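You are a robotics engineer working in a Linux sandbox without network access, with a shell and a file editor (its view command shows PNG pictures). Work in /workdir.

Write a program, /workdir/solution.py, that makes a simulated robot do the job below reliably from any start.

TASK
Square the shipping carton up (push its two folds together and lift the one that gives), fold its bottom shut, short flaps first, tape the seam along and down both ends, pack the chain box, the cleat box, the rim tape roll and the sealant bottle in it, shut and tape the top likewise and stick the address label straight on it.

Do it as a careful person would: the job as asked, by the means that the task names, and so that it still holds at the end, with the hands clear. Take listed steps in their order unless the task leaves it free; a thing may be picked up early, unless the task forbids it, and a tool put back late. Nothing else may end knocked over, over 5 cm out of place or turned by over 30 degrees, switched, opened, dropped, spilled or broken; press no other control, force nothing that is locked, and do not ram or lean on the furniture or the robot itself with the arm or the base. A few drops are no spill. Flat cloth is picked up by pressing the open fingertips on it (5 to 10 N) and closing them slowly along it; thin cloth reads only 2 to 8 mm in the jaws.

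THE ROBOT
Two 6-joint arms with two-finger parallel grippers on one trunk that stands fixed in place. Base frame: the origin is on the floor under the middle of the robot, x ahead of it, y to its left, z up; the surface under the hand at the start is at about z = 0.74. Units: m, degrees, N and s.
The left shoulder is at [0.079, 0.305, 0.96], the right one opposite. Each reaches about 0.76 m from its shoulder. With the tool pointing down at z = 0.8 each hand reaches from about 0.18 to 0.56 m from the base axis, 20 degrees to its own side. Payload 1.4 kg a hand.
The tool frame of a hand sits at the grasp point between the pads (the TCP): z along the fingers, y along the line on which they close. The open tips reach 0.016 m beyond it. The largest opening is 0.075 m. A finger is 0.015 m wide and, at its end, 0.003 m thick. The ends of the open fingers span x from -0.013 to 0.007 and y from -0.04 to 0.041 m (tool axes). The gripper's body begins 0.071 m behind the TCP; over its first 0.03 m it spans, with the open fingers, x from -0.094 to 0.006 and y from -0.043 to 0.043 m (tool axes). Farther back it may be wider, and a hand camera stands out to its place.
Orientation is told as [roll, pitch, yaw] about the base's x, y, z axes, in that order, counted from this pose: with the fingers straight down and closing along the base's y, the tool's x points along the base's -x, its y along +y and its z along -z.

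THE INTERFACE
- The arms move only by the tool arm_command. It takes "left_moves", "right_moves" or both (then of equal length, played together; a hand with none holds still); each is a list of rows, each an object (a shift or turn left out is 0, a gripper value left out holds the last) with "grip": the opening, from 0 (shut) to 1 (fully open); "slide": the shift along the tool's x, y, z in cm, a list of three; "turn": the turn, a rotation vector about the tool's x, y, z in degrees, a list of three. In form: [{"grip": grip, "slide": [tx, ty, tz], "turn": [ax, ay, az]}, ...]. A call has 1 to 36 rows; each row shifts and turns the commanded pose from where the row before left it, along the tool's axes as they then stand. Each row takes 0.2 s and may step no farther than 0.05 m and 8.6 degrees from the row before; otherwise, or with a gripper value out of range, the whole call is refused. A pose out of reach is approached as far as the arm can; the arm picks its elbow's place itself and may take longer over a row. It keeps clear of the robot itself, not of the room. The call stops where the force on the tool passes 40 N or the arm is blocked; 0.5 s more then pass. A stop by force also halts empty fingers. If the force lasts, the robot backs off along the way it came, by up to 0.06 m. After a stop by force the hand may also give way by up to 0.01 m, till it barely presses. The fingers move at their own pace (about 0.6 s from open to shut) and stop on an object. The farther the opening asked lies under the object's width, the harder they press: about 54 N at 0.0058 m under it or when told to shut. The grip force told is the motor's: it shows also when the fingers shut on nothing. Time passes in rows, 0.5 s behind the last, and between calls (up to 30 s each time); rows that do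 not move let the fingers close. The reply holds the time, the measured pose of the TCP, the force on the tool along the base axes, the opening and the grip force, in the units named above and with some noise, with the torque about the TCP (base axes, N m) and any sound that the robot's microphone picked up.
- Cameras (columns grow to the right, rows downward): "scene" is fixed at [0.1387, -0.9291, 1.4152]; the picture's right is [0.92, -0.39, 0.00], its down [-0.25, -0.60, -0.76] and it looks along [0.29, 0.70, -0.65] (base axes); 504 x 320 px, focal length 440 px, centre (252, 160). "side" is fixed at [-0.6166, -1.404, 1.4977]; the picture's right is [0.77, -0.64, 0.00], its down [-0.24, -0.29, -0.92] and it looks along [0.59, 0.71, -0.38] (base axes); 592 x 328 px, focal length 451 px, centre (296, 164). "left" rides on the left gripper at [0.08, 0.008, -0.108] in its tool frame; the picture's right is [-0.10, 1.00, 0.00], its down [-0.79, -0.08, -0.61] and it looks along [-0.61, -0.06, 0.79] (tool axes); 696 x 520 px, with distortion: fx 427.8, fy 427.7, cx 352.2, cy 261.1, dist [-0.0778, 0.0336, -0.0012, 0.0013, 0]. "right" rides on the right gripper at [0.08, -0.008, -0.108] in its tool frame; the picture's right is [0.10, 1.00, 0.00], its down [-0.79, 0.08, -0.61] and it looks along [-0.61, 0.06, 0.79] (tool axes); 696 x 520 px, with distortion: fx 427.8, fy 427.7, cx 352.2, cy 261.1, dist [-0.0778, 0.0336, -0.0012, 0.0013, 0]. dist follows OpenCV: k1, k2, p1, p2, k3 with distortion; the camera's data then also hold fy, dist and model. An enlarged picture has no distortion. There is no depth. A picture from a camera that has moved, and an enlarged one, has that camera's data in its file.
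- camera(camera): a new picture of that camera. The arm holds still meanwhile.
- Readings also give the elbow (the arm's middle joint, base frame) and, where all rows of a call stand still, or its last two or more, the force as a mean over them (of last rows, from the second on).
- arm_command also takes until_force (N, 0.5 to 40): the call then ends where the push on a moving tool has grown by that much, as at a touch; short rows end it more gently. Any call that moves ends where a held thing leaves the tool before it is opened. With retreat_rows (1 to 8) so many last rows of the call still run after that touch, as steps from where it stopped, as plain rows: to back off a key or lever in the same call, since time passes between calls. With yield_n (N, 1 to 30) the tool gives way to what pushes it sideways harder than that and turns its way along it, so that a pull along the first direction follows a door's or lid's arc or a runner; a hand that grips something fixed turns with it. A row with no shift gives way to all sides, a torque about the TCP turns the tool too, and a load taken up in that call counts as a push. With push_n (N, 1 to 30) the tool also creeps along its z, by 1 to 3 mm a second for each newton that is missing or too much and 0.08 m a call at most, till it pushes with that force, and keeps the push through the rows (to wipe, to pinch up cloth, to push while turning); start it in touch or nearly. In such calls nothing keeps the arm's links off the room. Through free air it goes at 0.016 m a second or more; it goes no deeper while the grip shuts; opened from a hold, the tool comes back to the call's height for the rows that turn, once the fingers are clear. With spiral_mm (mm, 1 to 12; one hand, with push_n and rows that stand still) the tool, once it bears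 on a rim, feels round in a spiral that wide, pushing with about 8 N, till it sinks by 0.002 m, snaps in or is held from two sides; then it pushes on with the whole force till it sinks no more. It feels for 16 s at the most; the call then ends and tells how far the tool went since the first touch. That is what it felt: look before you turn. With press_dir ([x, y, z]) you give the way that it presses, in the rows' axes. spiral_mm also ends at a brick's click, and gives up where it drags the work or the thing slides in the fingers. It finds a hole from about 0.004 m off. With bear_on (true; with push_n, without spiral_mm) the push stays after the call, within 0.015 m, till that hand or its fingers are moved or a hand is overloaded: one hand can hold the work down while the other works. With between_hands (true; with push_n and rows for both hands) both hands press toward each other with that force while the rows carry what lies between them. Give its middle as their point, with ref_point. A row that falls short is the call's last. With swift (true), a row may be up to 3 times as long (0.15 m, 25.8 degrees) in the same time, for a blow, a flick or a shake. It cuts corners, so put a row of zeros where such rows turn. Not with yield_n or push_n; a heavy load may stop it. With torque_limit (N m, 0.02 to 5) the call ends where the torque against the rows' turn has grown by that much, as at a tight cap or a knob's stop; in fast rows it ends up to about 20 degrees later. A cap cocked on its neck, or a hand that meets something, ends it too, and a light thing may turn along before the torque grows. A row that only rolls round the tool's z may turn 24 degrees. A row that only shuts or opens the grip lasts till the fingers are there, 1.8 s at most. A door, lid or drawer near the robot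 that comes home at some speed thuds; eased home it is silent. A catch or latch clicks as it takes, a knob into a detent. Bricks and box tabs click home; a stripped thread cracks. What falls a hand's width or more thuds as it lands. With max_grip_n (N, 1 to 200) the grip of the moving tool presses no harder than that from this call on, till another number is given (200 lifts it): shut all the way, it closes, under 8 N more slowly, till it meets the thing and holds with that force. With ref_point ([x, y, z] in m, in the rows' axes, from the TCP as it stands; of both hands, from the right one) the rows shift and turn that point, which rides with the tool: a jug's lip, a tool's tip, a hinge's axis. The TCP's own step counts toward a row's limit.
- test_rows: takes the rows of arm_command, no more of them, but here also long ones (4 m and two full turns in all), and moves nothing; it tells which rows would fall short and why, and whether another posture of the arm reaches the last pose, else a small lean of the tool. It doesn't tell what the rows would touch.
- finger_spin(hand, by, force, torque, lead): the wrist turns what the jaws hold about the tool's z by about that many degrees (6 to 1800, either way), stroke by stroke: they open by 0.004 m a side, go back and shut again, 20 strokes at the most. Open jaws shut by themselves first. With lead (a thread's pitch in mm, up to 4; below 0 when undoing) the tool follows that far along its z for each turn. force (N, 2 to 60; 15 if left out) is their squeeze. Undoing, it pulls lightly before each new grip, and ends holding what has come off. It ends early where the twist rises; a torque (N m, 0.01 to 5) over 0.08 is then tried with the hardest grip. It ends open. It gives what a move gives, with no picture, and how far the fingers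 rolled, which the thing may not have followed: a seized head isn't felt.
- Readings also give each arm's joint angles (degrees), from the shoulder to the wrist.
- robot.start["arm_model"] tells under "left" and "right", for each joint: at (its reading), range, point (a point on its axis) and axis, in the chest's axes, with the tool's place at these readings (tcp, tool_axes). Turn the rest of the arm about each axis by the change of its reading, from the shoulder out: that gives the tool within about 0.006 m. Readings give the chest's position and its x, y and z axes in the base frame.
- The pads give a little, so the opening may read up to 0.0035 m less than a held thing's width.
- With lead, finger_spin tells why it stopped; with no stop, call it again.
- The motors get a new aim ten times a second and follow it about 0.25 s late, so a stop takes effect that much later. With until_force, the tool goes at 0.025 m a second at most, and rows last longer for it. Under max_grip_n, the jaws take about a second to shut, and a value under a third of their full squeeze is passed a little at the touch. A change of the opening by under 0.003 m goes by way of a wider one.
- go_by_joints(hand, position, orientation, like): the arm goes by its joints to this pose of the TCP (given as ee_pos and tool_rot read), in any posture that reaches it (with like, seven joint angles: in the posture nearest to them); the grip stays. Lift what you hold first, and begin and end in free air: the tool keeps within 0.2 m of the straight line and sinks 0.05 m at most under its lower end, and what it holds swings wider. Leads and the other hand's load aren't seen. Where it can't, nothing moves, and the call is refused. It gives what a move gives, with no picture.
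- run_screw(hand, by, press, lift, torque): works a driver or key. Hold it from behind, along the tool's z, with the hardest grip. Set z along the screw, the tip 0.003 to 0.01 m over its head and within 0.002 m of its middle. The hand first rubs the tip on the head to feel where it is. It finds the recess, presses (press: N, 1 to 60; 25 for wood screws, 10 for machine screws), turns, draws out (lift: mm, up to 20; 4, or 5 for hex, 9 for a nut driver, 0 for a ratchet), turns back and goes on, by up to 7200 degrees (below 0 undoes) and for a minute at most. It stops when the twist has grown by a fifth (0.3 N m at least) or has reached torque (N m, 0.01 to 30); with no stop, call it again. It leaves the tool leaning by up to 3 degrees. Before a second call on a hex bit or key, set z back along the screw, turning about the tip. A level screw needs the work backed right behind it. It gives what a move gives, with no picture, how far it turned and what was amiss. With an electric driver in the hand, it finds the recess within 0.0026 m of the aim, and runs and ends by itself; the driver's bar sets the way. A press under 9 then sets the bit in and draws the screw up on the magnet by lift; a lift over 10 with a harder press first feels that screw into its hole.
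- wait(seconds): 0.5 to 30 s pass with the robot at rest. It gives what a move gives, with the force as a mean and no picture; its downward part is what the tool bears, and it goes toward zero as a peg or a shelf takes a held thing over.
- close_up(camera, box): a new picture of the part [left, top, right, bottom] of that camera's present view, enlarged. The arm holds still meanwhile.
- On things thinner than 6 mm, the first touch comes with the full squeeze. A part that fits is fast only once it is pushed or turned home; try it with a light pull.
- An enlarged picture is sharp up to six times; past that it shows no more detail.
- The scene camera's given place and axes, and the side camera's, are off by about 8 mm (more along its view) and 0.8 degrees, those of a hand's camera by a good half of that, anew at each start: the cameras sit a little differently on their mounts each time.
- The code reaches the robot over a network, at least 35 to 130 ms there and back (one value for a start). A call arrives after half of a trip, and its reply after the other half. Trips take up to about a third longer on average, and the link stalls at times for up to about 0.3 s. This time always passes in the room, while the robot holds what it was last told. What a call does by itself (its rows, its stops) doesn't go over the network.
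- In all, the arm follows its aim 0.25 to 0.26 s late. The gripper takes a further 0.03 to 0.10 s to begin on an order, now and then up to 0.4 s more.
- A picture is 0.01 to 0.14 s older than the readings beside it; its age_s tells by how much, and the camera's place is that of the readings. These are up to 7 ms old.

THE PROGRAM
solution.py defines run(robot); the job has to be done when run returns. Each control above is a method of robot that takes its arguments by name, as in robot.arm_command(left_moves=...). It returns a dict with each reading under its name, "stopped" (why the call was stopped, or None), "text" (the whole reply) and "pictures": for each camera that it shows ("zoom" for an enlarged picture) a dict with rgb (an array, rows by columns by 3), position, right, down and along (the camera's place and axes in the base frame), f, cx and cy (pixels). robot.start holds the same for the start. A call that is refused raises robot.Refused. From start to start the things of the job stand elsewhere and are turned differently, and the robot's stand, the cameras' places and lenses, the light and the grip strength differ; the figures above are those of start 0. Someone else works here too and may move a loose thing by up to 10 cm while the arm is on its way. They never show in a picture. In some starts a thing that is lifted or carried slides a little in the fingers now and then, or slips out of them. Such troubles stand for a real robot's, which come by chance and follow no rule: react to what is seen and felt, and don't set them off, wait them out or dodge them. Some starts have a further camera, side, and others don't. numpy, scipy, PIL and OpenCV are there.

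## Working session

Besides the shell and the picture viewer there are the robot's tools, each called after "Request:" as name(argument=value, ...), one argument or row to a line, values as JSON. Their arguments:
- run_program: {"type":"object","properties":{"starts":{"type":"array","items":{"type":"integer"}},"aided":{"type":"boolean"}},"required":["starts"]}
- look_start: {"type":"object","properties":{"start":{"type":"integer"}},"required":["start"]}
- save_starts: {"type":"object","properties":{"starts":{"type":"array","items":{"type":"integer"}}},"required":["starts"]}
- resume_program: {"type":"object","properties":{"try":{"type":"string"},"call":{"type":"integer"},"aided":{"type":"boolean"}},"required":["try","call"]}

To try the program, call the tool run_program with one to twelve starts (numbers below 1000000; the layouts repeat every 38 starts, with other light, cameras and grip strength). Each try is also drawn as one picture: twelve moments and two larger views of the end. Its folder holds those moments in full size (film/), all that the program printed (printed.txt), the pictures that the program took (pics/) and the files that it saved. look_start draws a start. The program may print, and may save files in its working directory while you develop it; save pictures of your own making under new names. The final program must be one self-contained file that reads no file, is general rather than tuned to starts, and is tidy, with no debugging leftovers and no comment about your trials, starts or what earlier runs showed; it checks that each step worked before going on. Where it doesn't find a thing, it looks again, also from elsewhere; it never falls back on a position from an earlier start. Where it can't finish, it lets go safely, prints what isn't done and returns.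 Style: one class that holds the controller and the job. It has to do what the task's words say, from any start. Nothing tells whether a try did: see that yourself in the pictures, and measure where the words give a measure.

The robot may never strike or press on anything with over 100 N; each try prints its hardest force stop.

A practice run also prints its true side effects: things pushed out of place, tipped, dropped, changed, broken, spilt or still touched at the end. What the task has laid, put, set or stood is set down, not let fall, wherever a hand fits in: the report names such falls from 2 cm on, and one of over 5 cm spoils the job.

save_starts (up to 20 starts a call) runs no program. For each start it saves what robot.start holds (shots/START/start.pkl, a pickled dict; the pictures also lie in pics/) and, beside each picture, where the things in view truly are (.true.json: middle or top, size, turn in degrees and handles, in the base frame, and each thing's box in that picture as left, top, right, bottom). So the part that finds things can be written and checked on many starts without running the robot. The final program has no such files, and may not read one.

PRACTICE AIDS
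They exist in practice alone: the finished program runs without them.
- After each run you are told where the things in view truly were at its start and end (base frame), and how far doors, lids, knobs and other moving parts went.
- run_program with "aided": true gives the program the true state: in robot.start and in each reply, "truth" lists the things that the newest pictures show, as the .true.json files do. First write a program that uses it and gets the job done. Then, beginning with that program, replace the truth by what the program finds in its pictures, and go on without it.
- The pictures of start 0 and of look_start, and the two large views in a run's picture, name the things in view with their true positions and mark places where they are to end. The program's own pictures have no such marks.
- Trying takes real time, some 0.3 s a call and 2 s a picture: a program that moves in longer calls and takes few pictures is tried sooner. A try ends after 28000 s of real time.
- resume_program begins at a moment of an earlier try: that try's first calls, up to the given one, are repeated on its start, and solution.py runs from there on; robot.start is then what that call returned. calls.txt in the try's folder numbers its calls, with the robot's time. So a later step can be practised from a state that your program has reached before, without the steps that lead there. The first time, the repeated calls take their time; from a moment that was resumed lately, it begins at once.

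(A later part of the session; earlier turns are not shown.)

View /workdir/tmp/m.png

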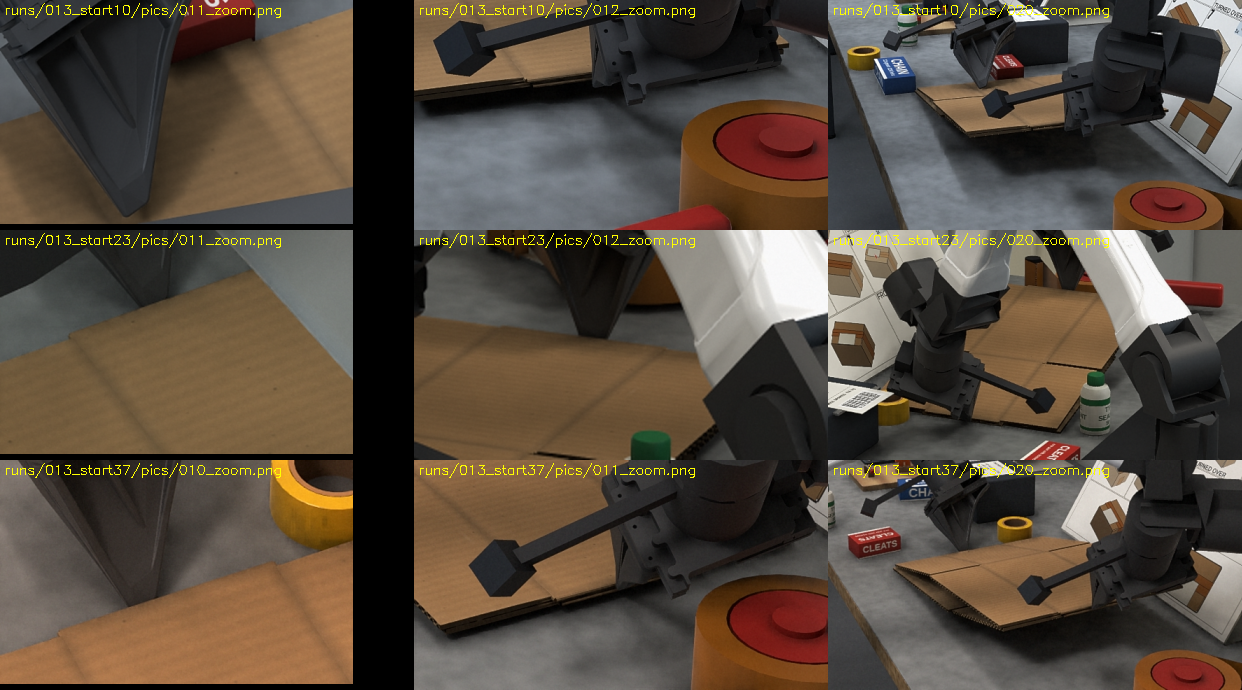

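```bash
cd /workdir && ls && cat kin.py
```

```text
__pycache__
kin.py
last.sh
lib.py
lib2.py
mont.py
pics
runs
shots
solution.py
start0
study1.py
study2.py
study3.py
study4.py
tmp
vis.py
import numpy as np
from scipy.spatial.transform import Rotation as Rot
R0=np.diag([-1.,1,-1])
def unit(v):
    v=np.asarray(v,float); return v/np.linalg.norm(v)
def rot(axis,deg): return Rot.from_rotvec(unit(axis)*np.radians(deg)).as_matrix()
def rpy2R(rpy): return Rot.from_euler('xyz',rpy,degrees=True).as_matrix()@R0
def R2rpy(R): return Rot.from_matrix(R@R0).as_euler('xyz',degrees=True)
def frame(z,x=None,y=None):
    z=unit(z)
    if x is not None:
        x=unit(np.asarray(x,float)-z*np.dot(x,z)); y=np.cross(z,x)
    else:
        y=unit(np.asarray(y,float)-z*np.dot(y,z)); x=np.cross(y,z)
    return np.column_stack([x,y,z])
def fk_model(m,q,chest=np.array([0,0,0.96])):
    R=np.eye(3); t=np.zeros(3); pts=[]
    for i in range(7):
        a=np.array(m['axis'][i]); p=np.array(m['point'][i])
        pts.append(R@p+t+chest)
        if not a.any(): continue
        Ri=rot(a,q[i]-m['at'][i]); t=t+R@(p-Ri@p); R=R@Ri
    return R@np.array(m['tcp'])+t+chest, R@np.array(m['tool_axes']).T, pts
L1,L2,L4,L5,OFF=0.264,0.2521,0.074,0.1663,0.044
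LO=np.array([-148,-88,2,-88,2,-118.]); HI=np.array([173,118,175,88,178,118.])
def ik(hand,p,R):
    """all analytic solutions (6 joints, degrees)"""
    s=1 if hand=='left' else -1
    base=np.array([0.06,0.3*s,0.96])
    z=R[:,2]; P5=np.asarray(p)-OFF*R[:,0]-L5*z-base
    out=[]
    for back in (0,1):
        az=np.arctan2(P5[1],P5[0])+back*np.pi
        r=np.array([np.cos(az),np.sin(az),0]); n=np.array([-r[1],r[0],0])
        zn=z@n; zin=z-zn*n
        if np.linalg.norm(zin)<1e-6: continue
        d4=zin/np.linalg.norm(zin)
        W=P5-L4*d4; u=W@r-0.02; v=W[2]; D=np.hypot(u,v)
        if D>L1+L2-1e-6 or D<0.03: continue
        e=np.arccos((D*D-L1*L1-L2*L2)/(2*L1*L2))
        q1=np.arctan2(u,v)-np.arctan2(L2*np.sin(e),L1+L2*np.cos(e))
        pitch=np.arctan2(d4@r,d4[2])
        q3=np.degrees(e)+13.77; q1=np.degrees(q1)
        q4=(np.degrees(pitch)-q1-q3+180)%360-180
        q5=90+s*np.degrees(np.arcsin(zn))
        a5=np.cross(n,d4)
        q6=np.degrees(np.arctan2(np.cross(a5,R[:,0])@z,a5@R[:,0]))*(-s)
        q0=(-s*np.degrees(az)+180)%360-180
        out.append(np.array([q0,q1,q3,q4,q5,q6]))
    return out
def margin(hand,p,R):
    best=(-99,None)
    for q in ik(hand,p,R):
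        m=min((q-LO).min(),(HI-q).min(),(q[2]-13.77-15))
        if m>best[0]: best=(m,q)
    return best
if __name__=='__main__':
    import pickle
    s=pickle.load(open('shots/0/start.pkl','rb'))
    rng=np.random.default_rng(0)
    for h in ('left','right'):
        m=s['arm_model'][h]
        for k in range(4):
            q=np.array(m['at'])+(rng.uniform(-30,30,7)*[1,1,0,1,1,1,1] if k else 0)
            p,R,_=fk_model(m,q)
            print(h,np.round(np.delete(q,2),1),np.round(margin(h,p,R)[1],1))
def chain(hand,q):
    """points and axes of the six joints, TCP, R (q in degrees, six values)"""
    s=1 if hand=='left' else -1
    az=-s*np.radians(q[0]); r=np.array([np.cos(az),np.sin(az),0]); n=np.array([-r[1],r[0],0]); Z=np.array([0,0,1.])
    d=lambda a: r*np.sin(np.radians(a))+Z*np.cos(np.radians(a))
    B=np.array([0.06,0.3*s,0.96]); S=B+0.02*r; E=S+L1*d(q[1]); W=E+L2*d(q[1]+q[2]-13.77); d4=d(q[1]+q[2]+q[3]); P5=W+L4*d4
    a5=np.cross(n,d4); b=np.radians(q[4]-90)*s; z=d4*np.cos(b)+n*np.sin(b)
    c=-s*np.radians(q[5]); x=a5*np.cos(c)+np.cross(z,a5)*np.sin(c)
    R=np.column_stack([x,np.cross(z,x),z])
    return np.array([B,S,E,W,P5,P5]),np.array([-s*Z,n,n,n,-s*a5,-s*z]),P5+L5*z+OFF*x,R
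```

```bash
cd /workdir && cat lib.py lib2.py solution.py last.sh mont.py
```

```text
import time, pickle, numpy as np
from kin import *
from scipy.spatial.transform import Slerp
np.set_printoptions(precision=4,suppress=True,linewidth=200)
X,Y,Z=np.eye(3)
HANDS=('left','right')
def ang(Ra,Rb): return np.degrees(Rot.from_matrix(Ra.T@Rb).magnitude())
_log=open('log.txt','w')
def print(*a):
    _log.write(' '.join(str(x) for x in a)+'\n'); _log.flush()
class Dev:
    def __init__(s,robot):
        s.r=robot; s.last=robot.start; s.truth={}; s.t0=time.time(); s.n=0
        s.take(robot.start)
        s.cmd={h:s.meas(h) for h in HANDS}
    def take(s,r):
        if 't' in r: s.last=r
        for t in r.get('truth',[]): s.truth[t['name'].replace('shipping carton ','')]=t
        s.now={t['name'].replace('shipping carton ',''):t for t in r.get('truth',[])}
        return r
    def call(s,name,**kw):
        s.n+=1
        return s.take(getattr(s.r,name)(**kw))
    def meas(s,h): return np.array(s.last[h+'_ee_pos']),rpy2R(s.last[h+'_tool_rot'])
    def force(s,h): return np.array(s.last[h+'_wrist_force'])
    def cam(s,c): return s.call('camera',camera=c)['pictures'][c]
    def zoom(s,c,box): return s.call('close_up',camera=c,box=[int(b) for b in box])['pictures']['zoom']
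    def zoom_at(s,c,p,size=0.5):
        pic=s.r.start['pictures'][c] if c in s.r.start.get('pictures',{}) else s.cam(c)
        d=np.array(p)-pic['position']; z=d@pic['along']; u=pic['cx']+pic['f']*(d@pic['right'])/z; v=pic['cy']+pic['f']*(d@pic['down'])/z
        H,W=pic['rgb'].shape[:2]; w=min(pic['f']*size/z/2,W/2); h=w*H/W
        u=np.clip(u,w,W-w); v=np.clip(v,h,H-h)
        return s.zoom(c,[u-w,v-h,u+w,v+h])
    def joints(s,h,p,R,like=None):
        m,q=margin(h,p,R)
        if q is None or m<0: print('!! unreachable',h,p,m,q)
        kw={}
        if q is not None: kw['like']=[float(a) for a in np.insert(q,2,0)]
        r=s.call('go_by_joints',hand=h,position=[float(a) for a in p],orientation=[float(a) for a in R2rpy(R)],**kw)
        s.cmd[h]=(np.array(p,float),R); s.log('joints',h); return r
    def log(s,tag,*hands):
        t='[%d %.0fs] %s'%(s.n,s.last['t'],tag)
        with open('rec.pkl','ab') as f: pickle.dump((s.n,tag,dict(s.cmd),{k:v for k,v in s.last.items() if k not in('pictures','text','arm_model')}),f)
        for h in hands:
            p,R=s.meas(h)
            t+=' | %s %s e%s a%.1f F%s w%.4f'%(h[0],np.round(p,3),np.round((p-s.cmd[h][0])*1000).astype(int),ang(R,s.cmd[h][1]),np.round(s.force(h)).astype(int),s.last[h+'_grip_width'])
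        if s.last.get('stopped'): t+=' STOP '+str(s.last['stopped'])[:90]
        for l in s.last['text'].split('\n'):
            if not l.startswith(('t:','left_','right_','chest','left joints','right joints','stops so far','stopped in')): t+=' // '+l
        print(t)
    def angles(s):
        t=' '.join('%s=%.1f'%(k[0]+k.split()[1][0].upper(),v['now']) for k,v in sorted(s.now.items(),key=lambda a:a[0].split()[1:]) if 'now' in v)
        c=s.now.get('shipping carton')
        print('    ',t,c and (c['centre'],c['yaw'],c['tilt']))
    def path(s,tag='path',step=0.03,turn=7,grip=None,**kw):
        """left=/right= lists of (p,R) way points, played together"""
        ways={h:kw.pop(h) for h in HANDS if h in kw}
        grip=grip or {}
        n=len(next(iter(ways.values())))
        poses={h:[] for h in ways}; cur={h:s.cmd[h] for h in ways}
        for k in range(n):
            tgt={h:(np.array(w[k][0],float),w[k][1] if w[k][1] is not None else cur[h][1]) for h,w in ways.items()}
            m=max(1,*[int(np.ceil(max(np.linalg.norm(tgt[h][0]-cur[h][0])/step,ang(cur[h][1],tgt[h][1])/turn)-1e-6)) for h in ways])
            for h in ways:
                rv=Rot.from_matrix(cur[h][1].T@tgt[h][1]).as_rotvec()
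                for i in range(1,m+1):
                    poses[h].append((cur[h][0]+(tgt[h][0]-cur[h][0])*i/m,cur[h][1]@Rot.from_rotvec(rv*i/m).as_matrix()))
                cur[h]=tgt[h]
        for h in ways:
            mm=[margin(h,*q)[0] for q in poses[h]]
            if min(mm)<0: print('!! out of reach',tag,h,np.round(mm))
        N=len(poses[next(iter(ways))])
        for a in range(0,N,36):
            args={}
            for h in ways:
                p,R=s.cmd[h]; rows=[]
                for q,Q in poses[h][a:a+36]:
                    row={'slide':[float(v) for v in R.T@(q-p)*100],'turn':[float(v) for v in np.degrees(Rot.from_matrix(R.T@Q).as_rotvec())]}
                    if h in grip: row['grip']=grip[h]
                    rows.append(row); p,R=q,Q
                args[h+'_moves']=rows; s.cmd[h]=(p,R)
            r=s.call('arm_command',**args,**kw)
            s.log(tag,*ways)
            if r['stopped']:
                for h in ways: s.cmd[h]=s.meas(h)
                break
        return r
    def go(s,h,p,R=None,tag='go',**kw): return s.path(tag,**{h:[(p,R)]},**kw)
    def by(s,h,d,tag='by',**kw): return s.go(h,s.cmd[h][0]+np.array(d),None,tag,**kw)
    def land(s,h,dist=0.04,f=4,d=(0,0,-1)):
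        return s.by(h,unit(d)*dist,'land',step=0.004,until_force=f)
    def grip(s,h,g,**kw):
        r=s.call('arm_command',**{h+'_moves':[{'grip':g}]},**kw); s.log('grip',h); return r
def down(yaw=0): return rot(Z,yaw)@R0
def lean(yaw=0,pitch=0): return rot(Z,yaw)@rot(Y,-pitch)@R0
TIP=np.array([-0.003,0,0.016])
def tcp(tip,R): return np.array(tip)-R@TIP
CAMPOS={'left':np.array([0.08,0.008,-0.108]),'right':np.array([0.08,-0.008,-0.108])}
def view_pose(h,target,dist,az,el,roll=0,off=22):
    """camera at dist from target, looking along azimuth az, el degrees from straight down"""
    w=rot(Z,az)@rot(Y,-el)@(-Z)
    R=rot(w,roll)@lean(az,el-off)
    return np.array(target)-w*dist-R@CAMPOS[h],R
from lib import *
from lib import print
import cv2
K=np.array([80,80,80,20,10,10.])
class Dev2(Dev):
    """works in true (calibrated) poses; goal[h]=(p,R,F,at)"""
    def __init__(s,robot,start):
        s.cal=pickle.load(open('/workdir/tmp/calib.pkl','rb'))[start]
        s.load={h:None for h in HANDS}; s.bias={h:np.zeros(6) for h in HANDS}
        super().__init__(robot)
        s.fix=pickle.load(open(f'/workdir/shots/{start}/start.pkl','rb'))['pictures']
        s.goal={h:(*s.true(h),np.zeros(3)) for h in HANDS}
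    def zoom_at(s,c,p,size=0.5):
        s.r.start.setdefault('pictures',{})[c]=s.fix[c]; return super().zoom_at(c,p,size)
    def q(s,h): return margin(h,*s.meas(h))[1]
    def true(s,h):
        _,_,p,R=chain(h,s.q(h)+s.cal[h][:6]); return p+s.cal[h][12:15]/1000,R
    def tip(s,h):
        p,R=s.true(h); return p+R@TIP
    def qcmd(s,h,p,R,F):
        m,q=margin(h,p-s.cal[h][12:15]/1000,R)
        if q is None: raise RuntimeError(f'unreachable {h} {p}')
        P,A,t,_=chain(h,q); at=s.at.get(h,TIP) if hasattr(s,'at') else TIP
        tau=np.cross(A,t+R@at-P)@F
        if s.load[h] is not None: tau=tau+np.cross(A,t+R@s.load[h][1]-P)@(Z*s.load[h][0])
        q=q-s.cal[h][:6]+np.degrees(tau/K)+s.bias[h]
        if min((q-LO).min(),(HI-q).min(),q[2]-20)<2: print('!! limit',h,np.round(q))
        return q
    def felt(s,h):
        q=s.q(h); qc=margin(h,*s.cmd[h])[1]
        if qc is None: return np.zeros(3)
        P,A,t,R=chain(h,q); at=s.at.get(h,TIP) if hasattr(s,'at') else TIP
        tau=np.radians(qc-q)*K
        if s.load[h] is not None: tau=tau-np.cross(A,t+R@s.load[h][1]-P)@(Z*s.load[h][0])
        w=1/np.array([.4,.6,.6,.12,.08,.05])
        return np.linalg.lstsq(np.cross(A,t+R@at-P)*w[:,None],tau*w,rcond=None)[0]
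    def log(s,tag,*hands):
        t='[%d %.0fs] %s'%(s.n,s.last['t'],tag)
        for h in hands:
            p,R=s.true(h); at=s.at.get(h,TIP) if hasattr(s,'at') else TIP; g=s.goal[h]
            t+=' | %s %s e%s a%.0f F%s w%.0f'%(h[0],np.round(p+R@at,3),np.round((p+R@at-g[0]-g[1]@at)*1000).astype(int),ang(R,g[1]),np.round(s.felt(h),0).astype(int),s.last[h+'_grip_width']*1000)
        if s.last.get('stopped'): t+=' STOP '+str(s.last['stopped'])[8:70]
        for l in s.last['text'].split('\n'):
            if not l.startswith(('t:','left_','right_','chest','left joints','right joints','stops so far','stopped in')): t+=' // '+l
        print(t)
    def jump(s,h,p,R):
        s.goal[h]=(np.array(p,float),R,np.zeros(3)); _,_,pc,Rc=chain(h,s.qcmd(h,*s.goal[h])); return s.joints(h,pc,Rc)
    def mv(s,tag='mv',step=0.03,turn=7,grip=None,**kw):
        """left=/right= list of (p,R[,F]) true way points"""
        ways={h:kw.pop(h) for h in HANDS if h in kw}; n=len(next(iter(ways.values()))); out={h:[] for h in ways}; cur=dict(s.goal)
        for k in range(n):
            tgt={h:(np.array(w[k][0],float),w[k][1] if w[k][1] is not None else cur[h][1],np.array(w[k][2],float) if len(w[k])>2 else np.zeros(3)) for h,w in ways.items()}
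            m=max(1,*[int(np.ceil(max(np.linalg.norm(tgt[h][0]-cur[h][0])/step,ang(cur[h][1],tgt[h][1])/turn,np.linalg.norm(tgt[h][2]-cur[h][2])/3)-1e-6)) for h in ways])
            for h in ways:
                rv=Rot.from_matrix(cur[h][1].T@tgt[h][1]).as_rotvec()
                for i in range(1,m+1):
                    a=i/m; out[h].append(chain(h,s.qcmd(h,cur[h][0]+(tgt[h][0]-cur[h][0])*a,cur[h][1]@Rot.from_rotvec(rv*a).as_matrix(),cur[h][2]*(1-a)+tgt[h][2]*a))[2:])
                cur[h]=tgt[h]
        s.goal=cur
        r=s.path(tag,step=0.049,turn=8.5,grip=grip,**out,**kw)
        if r['stopped']:
            for h in ways: s.goal[h]=(*s.true(h),np.zeros(3))
        return r
    def to(s,h,p,R=None,F=(0,0,0),tag='to',**kw): return s.mv(tag,**{h:[(p,R,F)]},**kw)
    def by(s,h,d,tag='by',F=(0,0,0),**kw): return s.to(h,s.goal[h][0]+np.array(d),None,F,tag,**kw)
def T(tip,R,F=(0,0,0)): return (tcp(tip,R),R,F)
def which(robot):
    c=[t for t in robot.start['truth'] if t['name']=='shipping carton'][0]['centre']
    return {(0.465,-0.165):10,(0.465,-0.115):23,(0.515,-0.165):37}[tuple(c[:2])]
import sys; sys.path.insert(0,'/workdir')
from lib2 import *
from lib import print
def run(robot):
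    st=which(robot); d=Dev2(robot,st)
    x,y,_=d.truth['shipping carton']['centre']
    RL=frame([0.4,-0.6,-0.7],x=[-1,0,0]); RR=frame([0.25,0.55,-0.78],x=[-1,0,0]); zr=0.742
    if st==23: RR=frame([0.35,0.0,-0.9],x=[-1,0,0])
    if st==37: zr=0.7495
    d.mv(left=[d.goal['left']],right=[d.goal['right']],grip={'left':0,'right':0})
    yl,yr=y+0.111,y-0.261
    d.jump('left',*T([x,yl+0.005,0.79],RL)[:2]); d.jump('right',*T([x,yr-0.01,0.79],RR)[:2])
    d.mv(left=[T([x,yl+0.005,0.76],RL)],right=[T([x,yr-0.01,0.76],RR)],step=0.015)
    d.mv(left=[T([x,yl+0.005,0.742],RL,[0,0,-3])],right=[T([x,yr-0.01,zr],RR,[0,0,-1 if st!=37 else 0])],step=0.003)
    for f in (5,10,15):
        d.mv(left=[T([x,yl,0.742],RL,[0,-f,-4])],right=[T([x,yr,zr],RR,[0,f,0])],step=0.003); d.angles()
    d.zoom_at('scene',[x,yl,0.75],0.15); d.zoom_at('side',[x,yr,0.75],0.25)
    for dz in (0.005,0.01,0.02,0.03,0.045,0.06):
        d.mv(right=[T([x,yr,zr+dz],RR,[0,15,0])],step=0.003); d.angles()
    d.zoom_at('side',[x,y-0.1,0.78],0.55)
#!/bin/bash
cd /workdir; d=$(ls -d runs/* | tail -1); echo $d; cat $d/log.txt | cut -c1-${1:-300}
import sys, cv2, numpy as np
def montage(files, out, cols=3, scale=1.0, labels=None, crop=None):
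    ims=[]
    for i,f in enumerate(files):
        im=cv2.imread(f) if isinstance(f,str) else f
        if crop: im=im[crop[1]:crop[3],crop[0]:crop[2]]
        im=cv2.resize(im,None,fx=scale,fy=scale,interpolation=cv2.INTER_CUBIC if scale>1 else cv2.INTER_AREA)
        lab=labels[i] if labels else (f[-40:] if isinstance(f,str) else '')
        cv2.putText(im,str(lab),(4,14),0,0.45,(0,255,255),1)
        ims.append(im)
    h=max(i.shape[0] for i in ims); w=max(i.shape[1] for i in ims)
    rows=(len(ims)+cols-1)//cols
    M=np.zeros((rows*h,cols*w,3),np.uint8)
    for k,im in enumerate(ims):
        r,c=divmod(k,cols); M[r*h:r*h+im.shape[0],c*w:c*w+im.shape[1]]=im
    cv2.imwrite(out,M)
if __name__=='__main__':
    montage(sys.argv[4:],sys.argv[1],int(sys.argv[2]),float(sys.argv[3]))
```

View /workdir/start0/pics/000_scene.png

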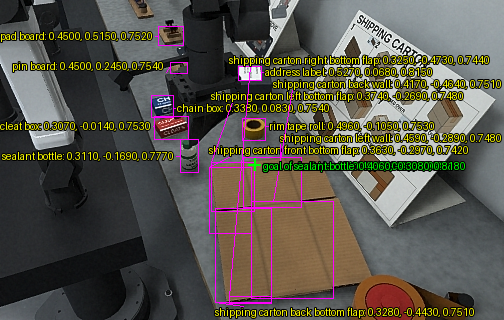

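```bash
cd /workdir && ls tmp pics runs runs/013_start37 runs/013_start37/pics; cat runs/013_start37/log.txt | cut -c1-260; cat shots/37/pics/000_scene.true.json | head -c 5000
```

```text
pics:

runs:
003_start0
004_start0
005_start37
006_start37
007_start37
008_start37
009_start37
010_start37
011_start10
011_start23
011_start37
012_start10
013_start10
013_start23
013_start37

runs/013_start37:
calls.txt
film
film.png
log.txt
pics
printed.txt
solution.py

runs/013_start37/pics:
000_left.json
000_left.png
000_right.json
000_right.png
000_scene.json
000_scene.png
000_side.json
000_side.png
010_zoom.json
010_zoom.png
011_zoom.json
011_zoom.png
020_zoom.json
020_zoom.png

tmp:
calib.pkl
m.png
m2.png
true_011_start10.pkl
true_011_start23.pkl
true_011_start37.pkl
[1 1s] mv | l [0.317 0.135 0.959] e[0 0 0] a0 F[0 0 0] w0 | r [ 0.342 -0.212  0.961] e[0 0 0] a0 F[0 0 0] w0
[2 2s] joints | l [ 0.516 -0.05   0.793] e[ 1 -1  3] a1 F[0 0 0] w0
[3 4s] joints | r [ 0.514 -0.441  0.788] e[-1 -5 -2] a1 F[0 1 0] w0
[4 5s] mv | l [ 0.515 -0.05   0.763] e[ 0 -1  3] a0 F[0 0 0] w0 | r [ 0.515 -0.44   0.763] e[ 0 -4  3] a0 F[ 1  1 -1] w0
[5 7s] mv | l [ 0.511 -0.045  0.739] e[-4  4 -3] a1 F[ 2 -3 -4] w0 | r [ 0.515 -0.437  0.751] e[ 0 -1  2] a0 F[ 0  0 -1] w0
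[6 8s] mv | l [ 0.507 -0.055  0.74 ] e[-8 -1 -2] a2 F[ 2 -6 -4] w0 | r [ 0.515 -0.415  0.75 ] e[ 0 11  0] a2 F[-1  3  0] w0
     lB=0.0 rB=-0.0 fB=0.0 bB=0.0 rT=-0.0 lT=0.0 rW=2.0 lW=2.0 bW=178.0 ([0.516, -0.16, 0.742], -90.0, 0)
[7 9s] mv | l [ 0.505 -0.057  0.741] e[-10  -3  -1] a2 F[  2 -11  -4] w0 | r [ 0.517 -0.413  0.75 ] e[ 2 13  0] a3 F[-1  7  1] w0
     lB=0.0 rB=-0.0 fB=0.0 bB=0.0 rT=-0.0 lT=0.0 rW=2.0 lW=2.0 bW=178.0 ([0.516, -0.16, 0.742], -90.0, 0)
[8 10s] mv | l [ 0.5   -0.064  0.742] e[-15 -10   0] a3 F[  2 -15  -3] w0 | r [ 0.526 -0.414  0.75 ] e[11 12  0] a3 F[-5 12  2] w0
     lB=0.0 rB=-0.0 fB=0.0 rT=-0.0 lT=0.0 rW=2.0 lW=2.0 bW=178.0 ([0.514, -0.164, 0.742], -87.0, 0)
[11 11s] mv | r [ 0.526 -0.414  0.75 ] e[11 12 -4] a3 F[-6 12  4] w0
     lB=0.0 rB=-0.0 fB=0.0 rT=-0.0 lT=0.0 rW=2.1 lW=2.1 bW=177.9 ([0.514, -0.164, 0.742], -87.0, 0)
[12 12s] mv | r [ 0.526 -0.414  0.756] e[11 12 -3] a3 F[-6 12  3] w0
     lB=0.0 rB=-0.0 fB=0.0 rT=-0.0 lT=0.0 lW=4.4 rW=4.4 bW=175.6 ([0.514, -0.164, 0.742], -87.0, 0)
[13 13s] mv | r [ 0.526 -0.414  0.765] e[11 12 -4] a3 F[-5 12  3] w0
     lB=0.0 rB=-0.0 fB=0.0 rT=-0.0 lT=0.0 lW=6.7 rW=6.7 bW=173.3 ([0.514, -0.164, 0.743], -87.0, 0)
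[14 15s] mv | r [ 0.526 -0.413  0.777] e[11 13 -2] a3 F[-5 12  3] w0
     lB=0.0 rB=-0.0 fB=0.0 bB=0.0 rT=-0.0 lT=0.0 lW=8.9 rW=8.9 bW=171.1 ([0.514, -0.165, 0.745], -87.0, 2)
[15 16s] mv | r [ 0.525 -0.411  0.794] e[10 15  0] a3 F[-4 12  2] w0
     lB=0.0 rB=-0.0 fB=0.0 bB=0.0 rT=-0.0 lT=0.0 lW=9.9 rW=9.9 bW=170.1 ([0.513, -0.165, 0.749], -87.0, 4)
[16 18s] mv | r [ 0.525 -0.409  0.811] e[10 17  1] a3 F[-3 11  2] w0
     lB=0.0 rB=-0.0 fB=0.0 bB=0.0 rT=-0.0 lT=0.0 lW=9.9 rW=9.9 bW=170.1 ([0.513, -0.165, 0.754], -87.0, 7)
{"time_s": 0.0, "things": [{"name": "shipping carton", "centre": [0.515, -0.165, 0.742], "size": [0.21, 0.106, 0.004], "yaw": -90.0, "tilt": 0, "foot_top_z": [0.74, 0.743]}, {"name": "chain box", "centre": [0.539, 0.225, 0.754], "size": [0.105, 0.05, 0.028], "yaw": -13.0, "tilt": 0, "foot_top_z": [0.74, 0.768], "box": [218, 51, 234, 70]}, {"name": "shipping carton inside", "top": [0.468, -0.165, 0.818], "size": [0.198, 0.138], "yaw": -90.0}, {"name": "cleat box", "centre": [0.376, 0.013, 0.753], "size": [0.07, 0.045, 0.026], "yaw": -174.0, "tilt": 0, "foot_top_z": [0.74, 0.766], "box": [164, 124, 179, 145]}, {"name": "rim tape roll", "centre": [0.598, -0.029, 0.753], "size": [0.056, 0.056, 0.027], "yaw": -8.0, "tilt": 0, "foot_top_z": [0.74, 0.767], "box": [264, 106, 288, 130]}, {"name": "sealant bottle", "centre": [0.329, 0.147, 0.777], "size": [0.036, 0.036, 0.074], "yaw": -115.0, "tilt": 0, "foot_top_z": [0.74, 0.814], "box": [140, 77, 157, 106]}, {"name": "address label", "centre": [0.59, 0.11, 0.815], "size": [0.076, 0.114, 0.0], "yaw": -90.0, "tilt": 0, "foot_top_z": [0.814, 0.816], "box": [225, 49, 279, 79]}, {"name": "shipping carton front bottom flap", "centre": [0.424, -0.165, 0.742], "handles": [[0.394, -0.131, 0.742]], "moves": "turns", "axis":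 [0.0, 1.0, 0.0], "pivot": [0.462, -0.165, 0.742], "now": 0.0, "shut_open": [90.0, 0.0], "box": [196, 155, 249, 230]}, {"name": "shipping carton left bottom flap", "centre": [0.428, -0.135, 0.748], "handles": [[0.398, -0.159, 0.749]], "moves": "turns", "axis": [0.0, -1.0, 0.03], "pivot": [0.466, -0.135, 0.748], "now": 0.0, "shut_open": [90.0, 0.0], "box": [197, 145, 251, 203]}, {"name": "shipping carton back bottom flap", "centre": [0.424, -0.315, 0.751], "handles": [[0.394, -0.349, 0.751]], "moves": "turns", "axis": [0.0, -1.0, 0.0], "pivot": [0.462, -0.315, 0.751], "now": 0.0, "shut_open": [90.0, 0.0], "box": [216, 194, 289, 296]}, {"name": "shipping carton right bottom flap", "centre": [0.428, -0.345, 0.744], "handles": [[0.398, -0.321, 0.744]], "moves": "turns", "axis": [0.0, 1.0, -0.03], "pivot": [0.466, -0.345, 0.744], "now": -0.0, "shut_open": [90.0, 0.0], "box": [253, 282, 289, 296]}, {"name": "shipping carton left wall", "centre": [0.515, -0.135, 0.748], "moves": "turns", "axis": [-1.0, 0.0, 0.0], "pivot": [0.515, -0.21, 0.749], "now": 2.0, "shut_open": [90.0, 0.0], "box": [228, 133, 294, 192]}, {"name": "shipping carton back wall", "centre": [0.515, -0.315, 0.751], "moves": "turns", "axis": [-1.0, 0.0, 0.0], "pivot": [0.515, -0.42, 0.749], "now": 178.0, "shut_open": [90.0, 0.0], "box": [249, 179, 342, 283]}, {"name": "shipping carton right wall", "centre": [0.515, -0.345, 0.744], "moves": "turns", "axis": [-1.0, 0.0, 0.0], "pivot": [0.515, -0.27, 0.743], "now": 2.0, "shut_open": [90.0, 0.0], "box": [293, 265, 340, 283]}, {"name": "pad pin", "centre": [0.465, 0.348, 0.766], "size": [0.008, 0.008, 0.05], "yaw": 14.0, "tilt": 90, "foot_top_z": [0.762, 0.77]}, {"name": "shipping carton left top flap", "centre": [0.602, -0.135, 0.748], "handles": [[0.632, -0.135, 0.748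]], "moves": "turns", "axis": [0.0, 1.0, -0.03], "pivot": [0.564, -0.135, 0.748], "now": 0.0, "shut_open": [90.0, 0.0], "box": [268, 125, 325, 178]}]}
```

View /workdir/shots/37/pics/000_side.png

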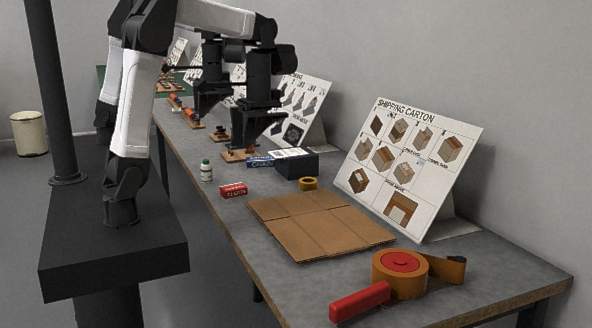

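```bash
cd /workdir && for r in runs/00*; do echo $r; ls $r/pics/*.png | xargs -n1 basename | tr '\n' ' '; echo; done
```

```text
runs/003_start0
000_left.png 000_right.png 000_scene.png 000_side.png 001_zoom.png 002_zoom.png 003_zoom.png 004_zoom.png 005_zoom.png 006_zoom.png 
runs/004_start0
000_left.png 000_right.png 000_scene.png 000_side.png 001_zoom.png 002_zoom.png 003_zoom.png 004_zoom.png 005_zoom.png 006_zoom.png 
runs/005_start37
000_left.png 000_right.png 000_scene.png 000_side.png 025_right.png 
runs/006_start37
000_left.png 000_right.png 000_scene.png 000_side.png 002_right.png 004_right.png 006_right.png 009_right.png 
runs/007_start37
000_left.png 000_right.png 000_scene.png 000_side.png 001_zoom.png 
runs/008_start37
000_left.png 000_right.png 000_scene.png 000_side.png 002_right.png 004_right.png 006_right.png 009_right.png 011_right.png 012_zoom.png 013_zoom.png 014_zoom.png 016_left.png 019_right.png 020_zoom.png 021_left.png 022_zoom.png 024_right.png 025_zoom.png 026_zoom.png 
runs/009_start37
000_left.png 000_right.png 000_scene.png 000_side.png 006_zoom.png 008_zoom.png 011_zoom.png 015_zoom.png 018_zoom.png 022_zoom.png 026_zoom.png 
```

```bash
cd /workdir && python3 mont.py tmp/m.png 3 1.0 runs/004_start0/pics/00[1-6]_zoom.png; python3 mont.py tmp/m2.png 2 1.0 runs/006_start37/pics/00[2469]_right.png
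```

```text
(no output)
```

View /workdir/tmp/m.png

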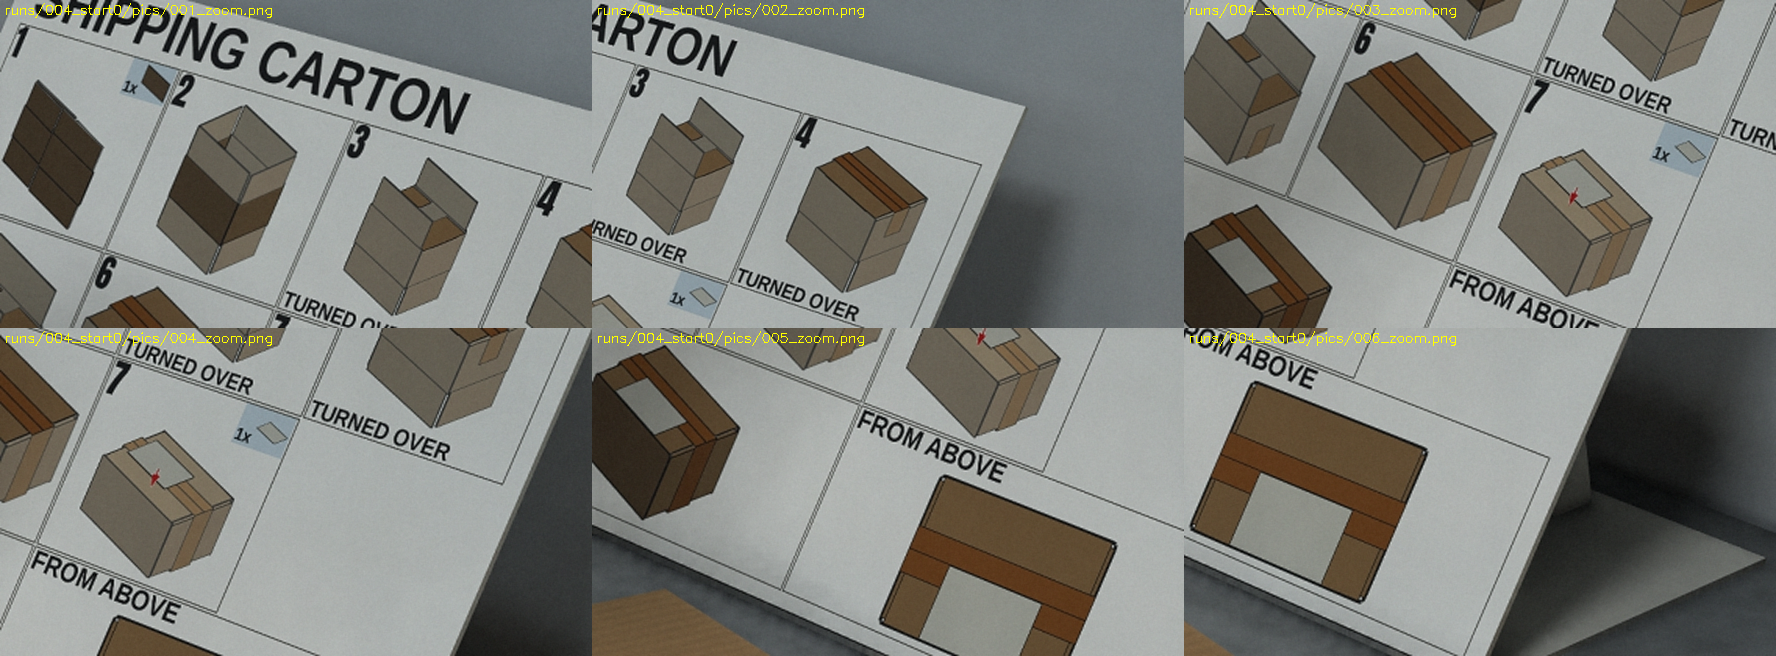

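View /workdir/tmp/m2.png

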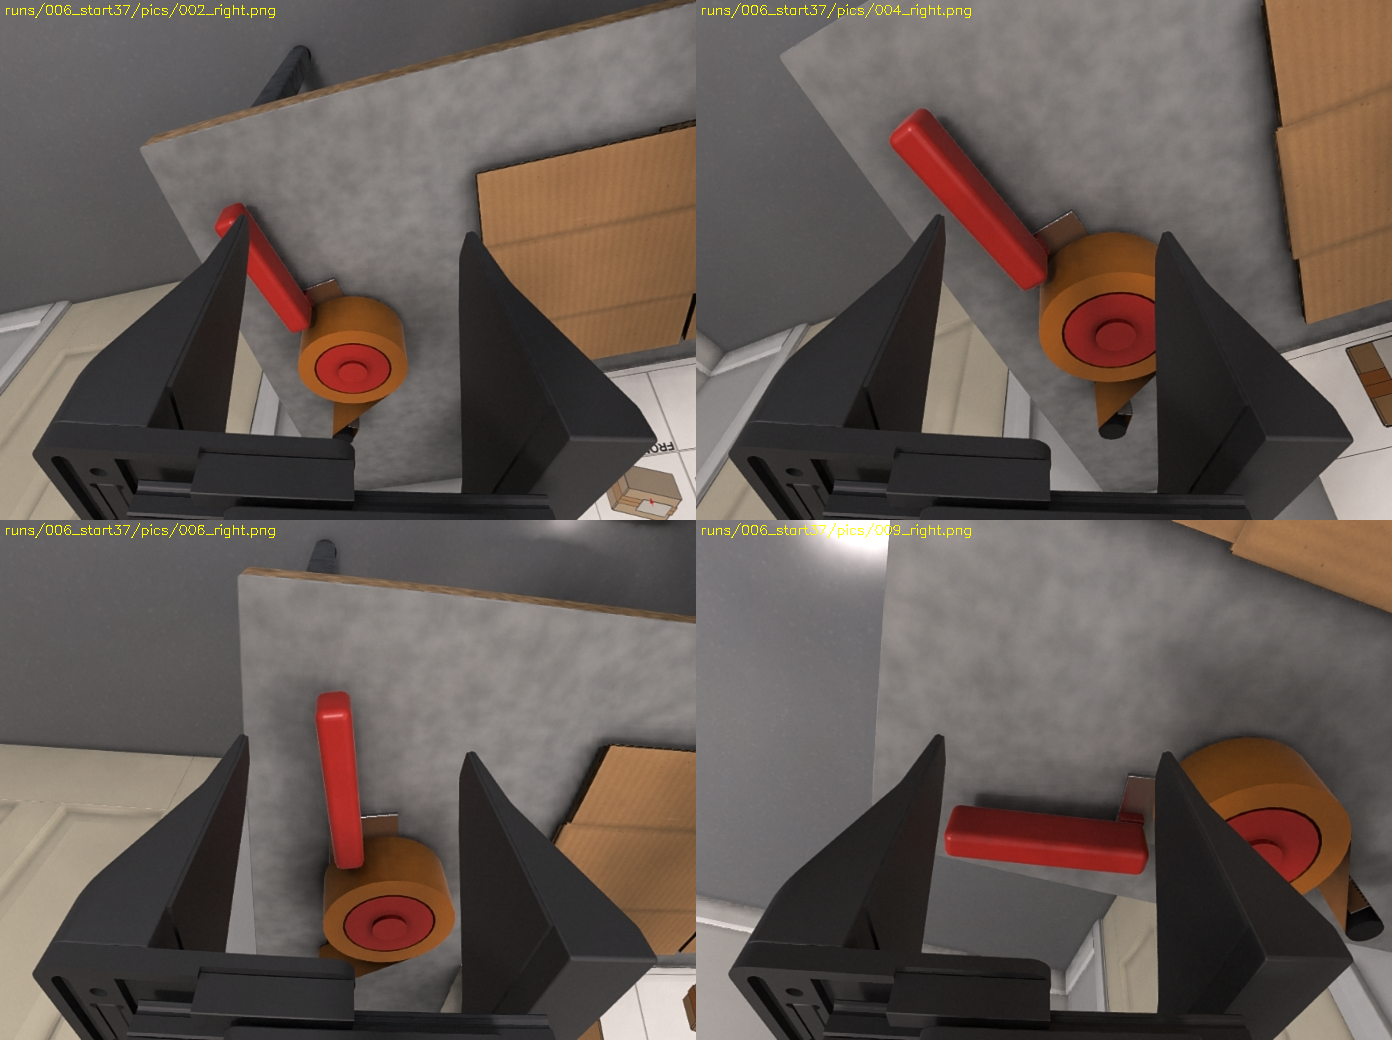

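```bash
cd /workdir && python3 mont.py tmp/m.png 3 0.9 runs/008_start37/pics/{012_zoom,013_zoom,014_zoom,016_left,020_zoom,021_left,022_zoom,025_zoom,026_zoom}.png
```

```text
(no output)
```

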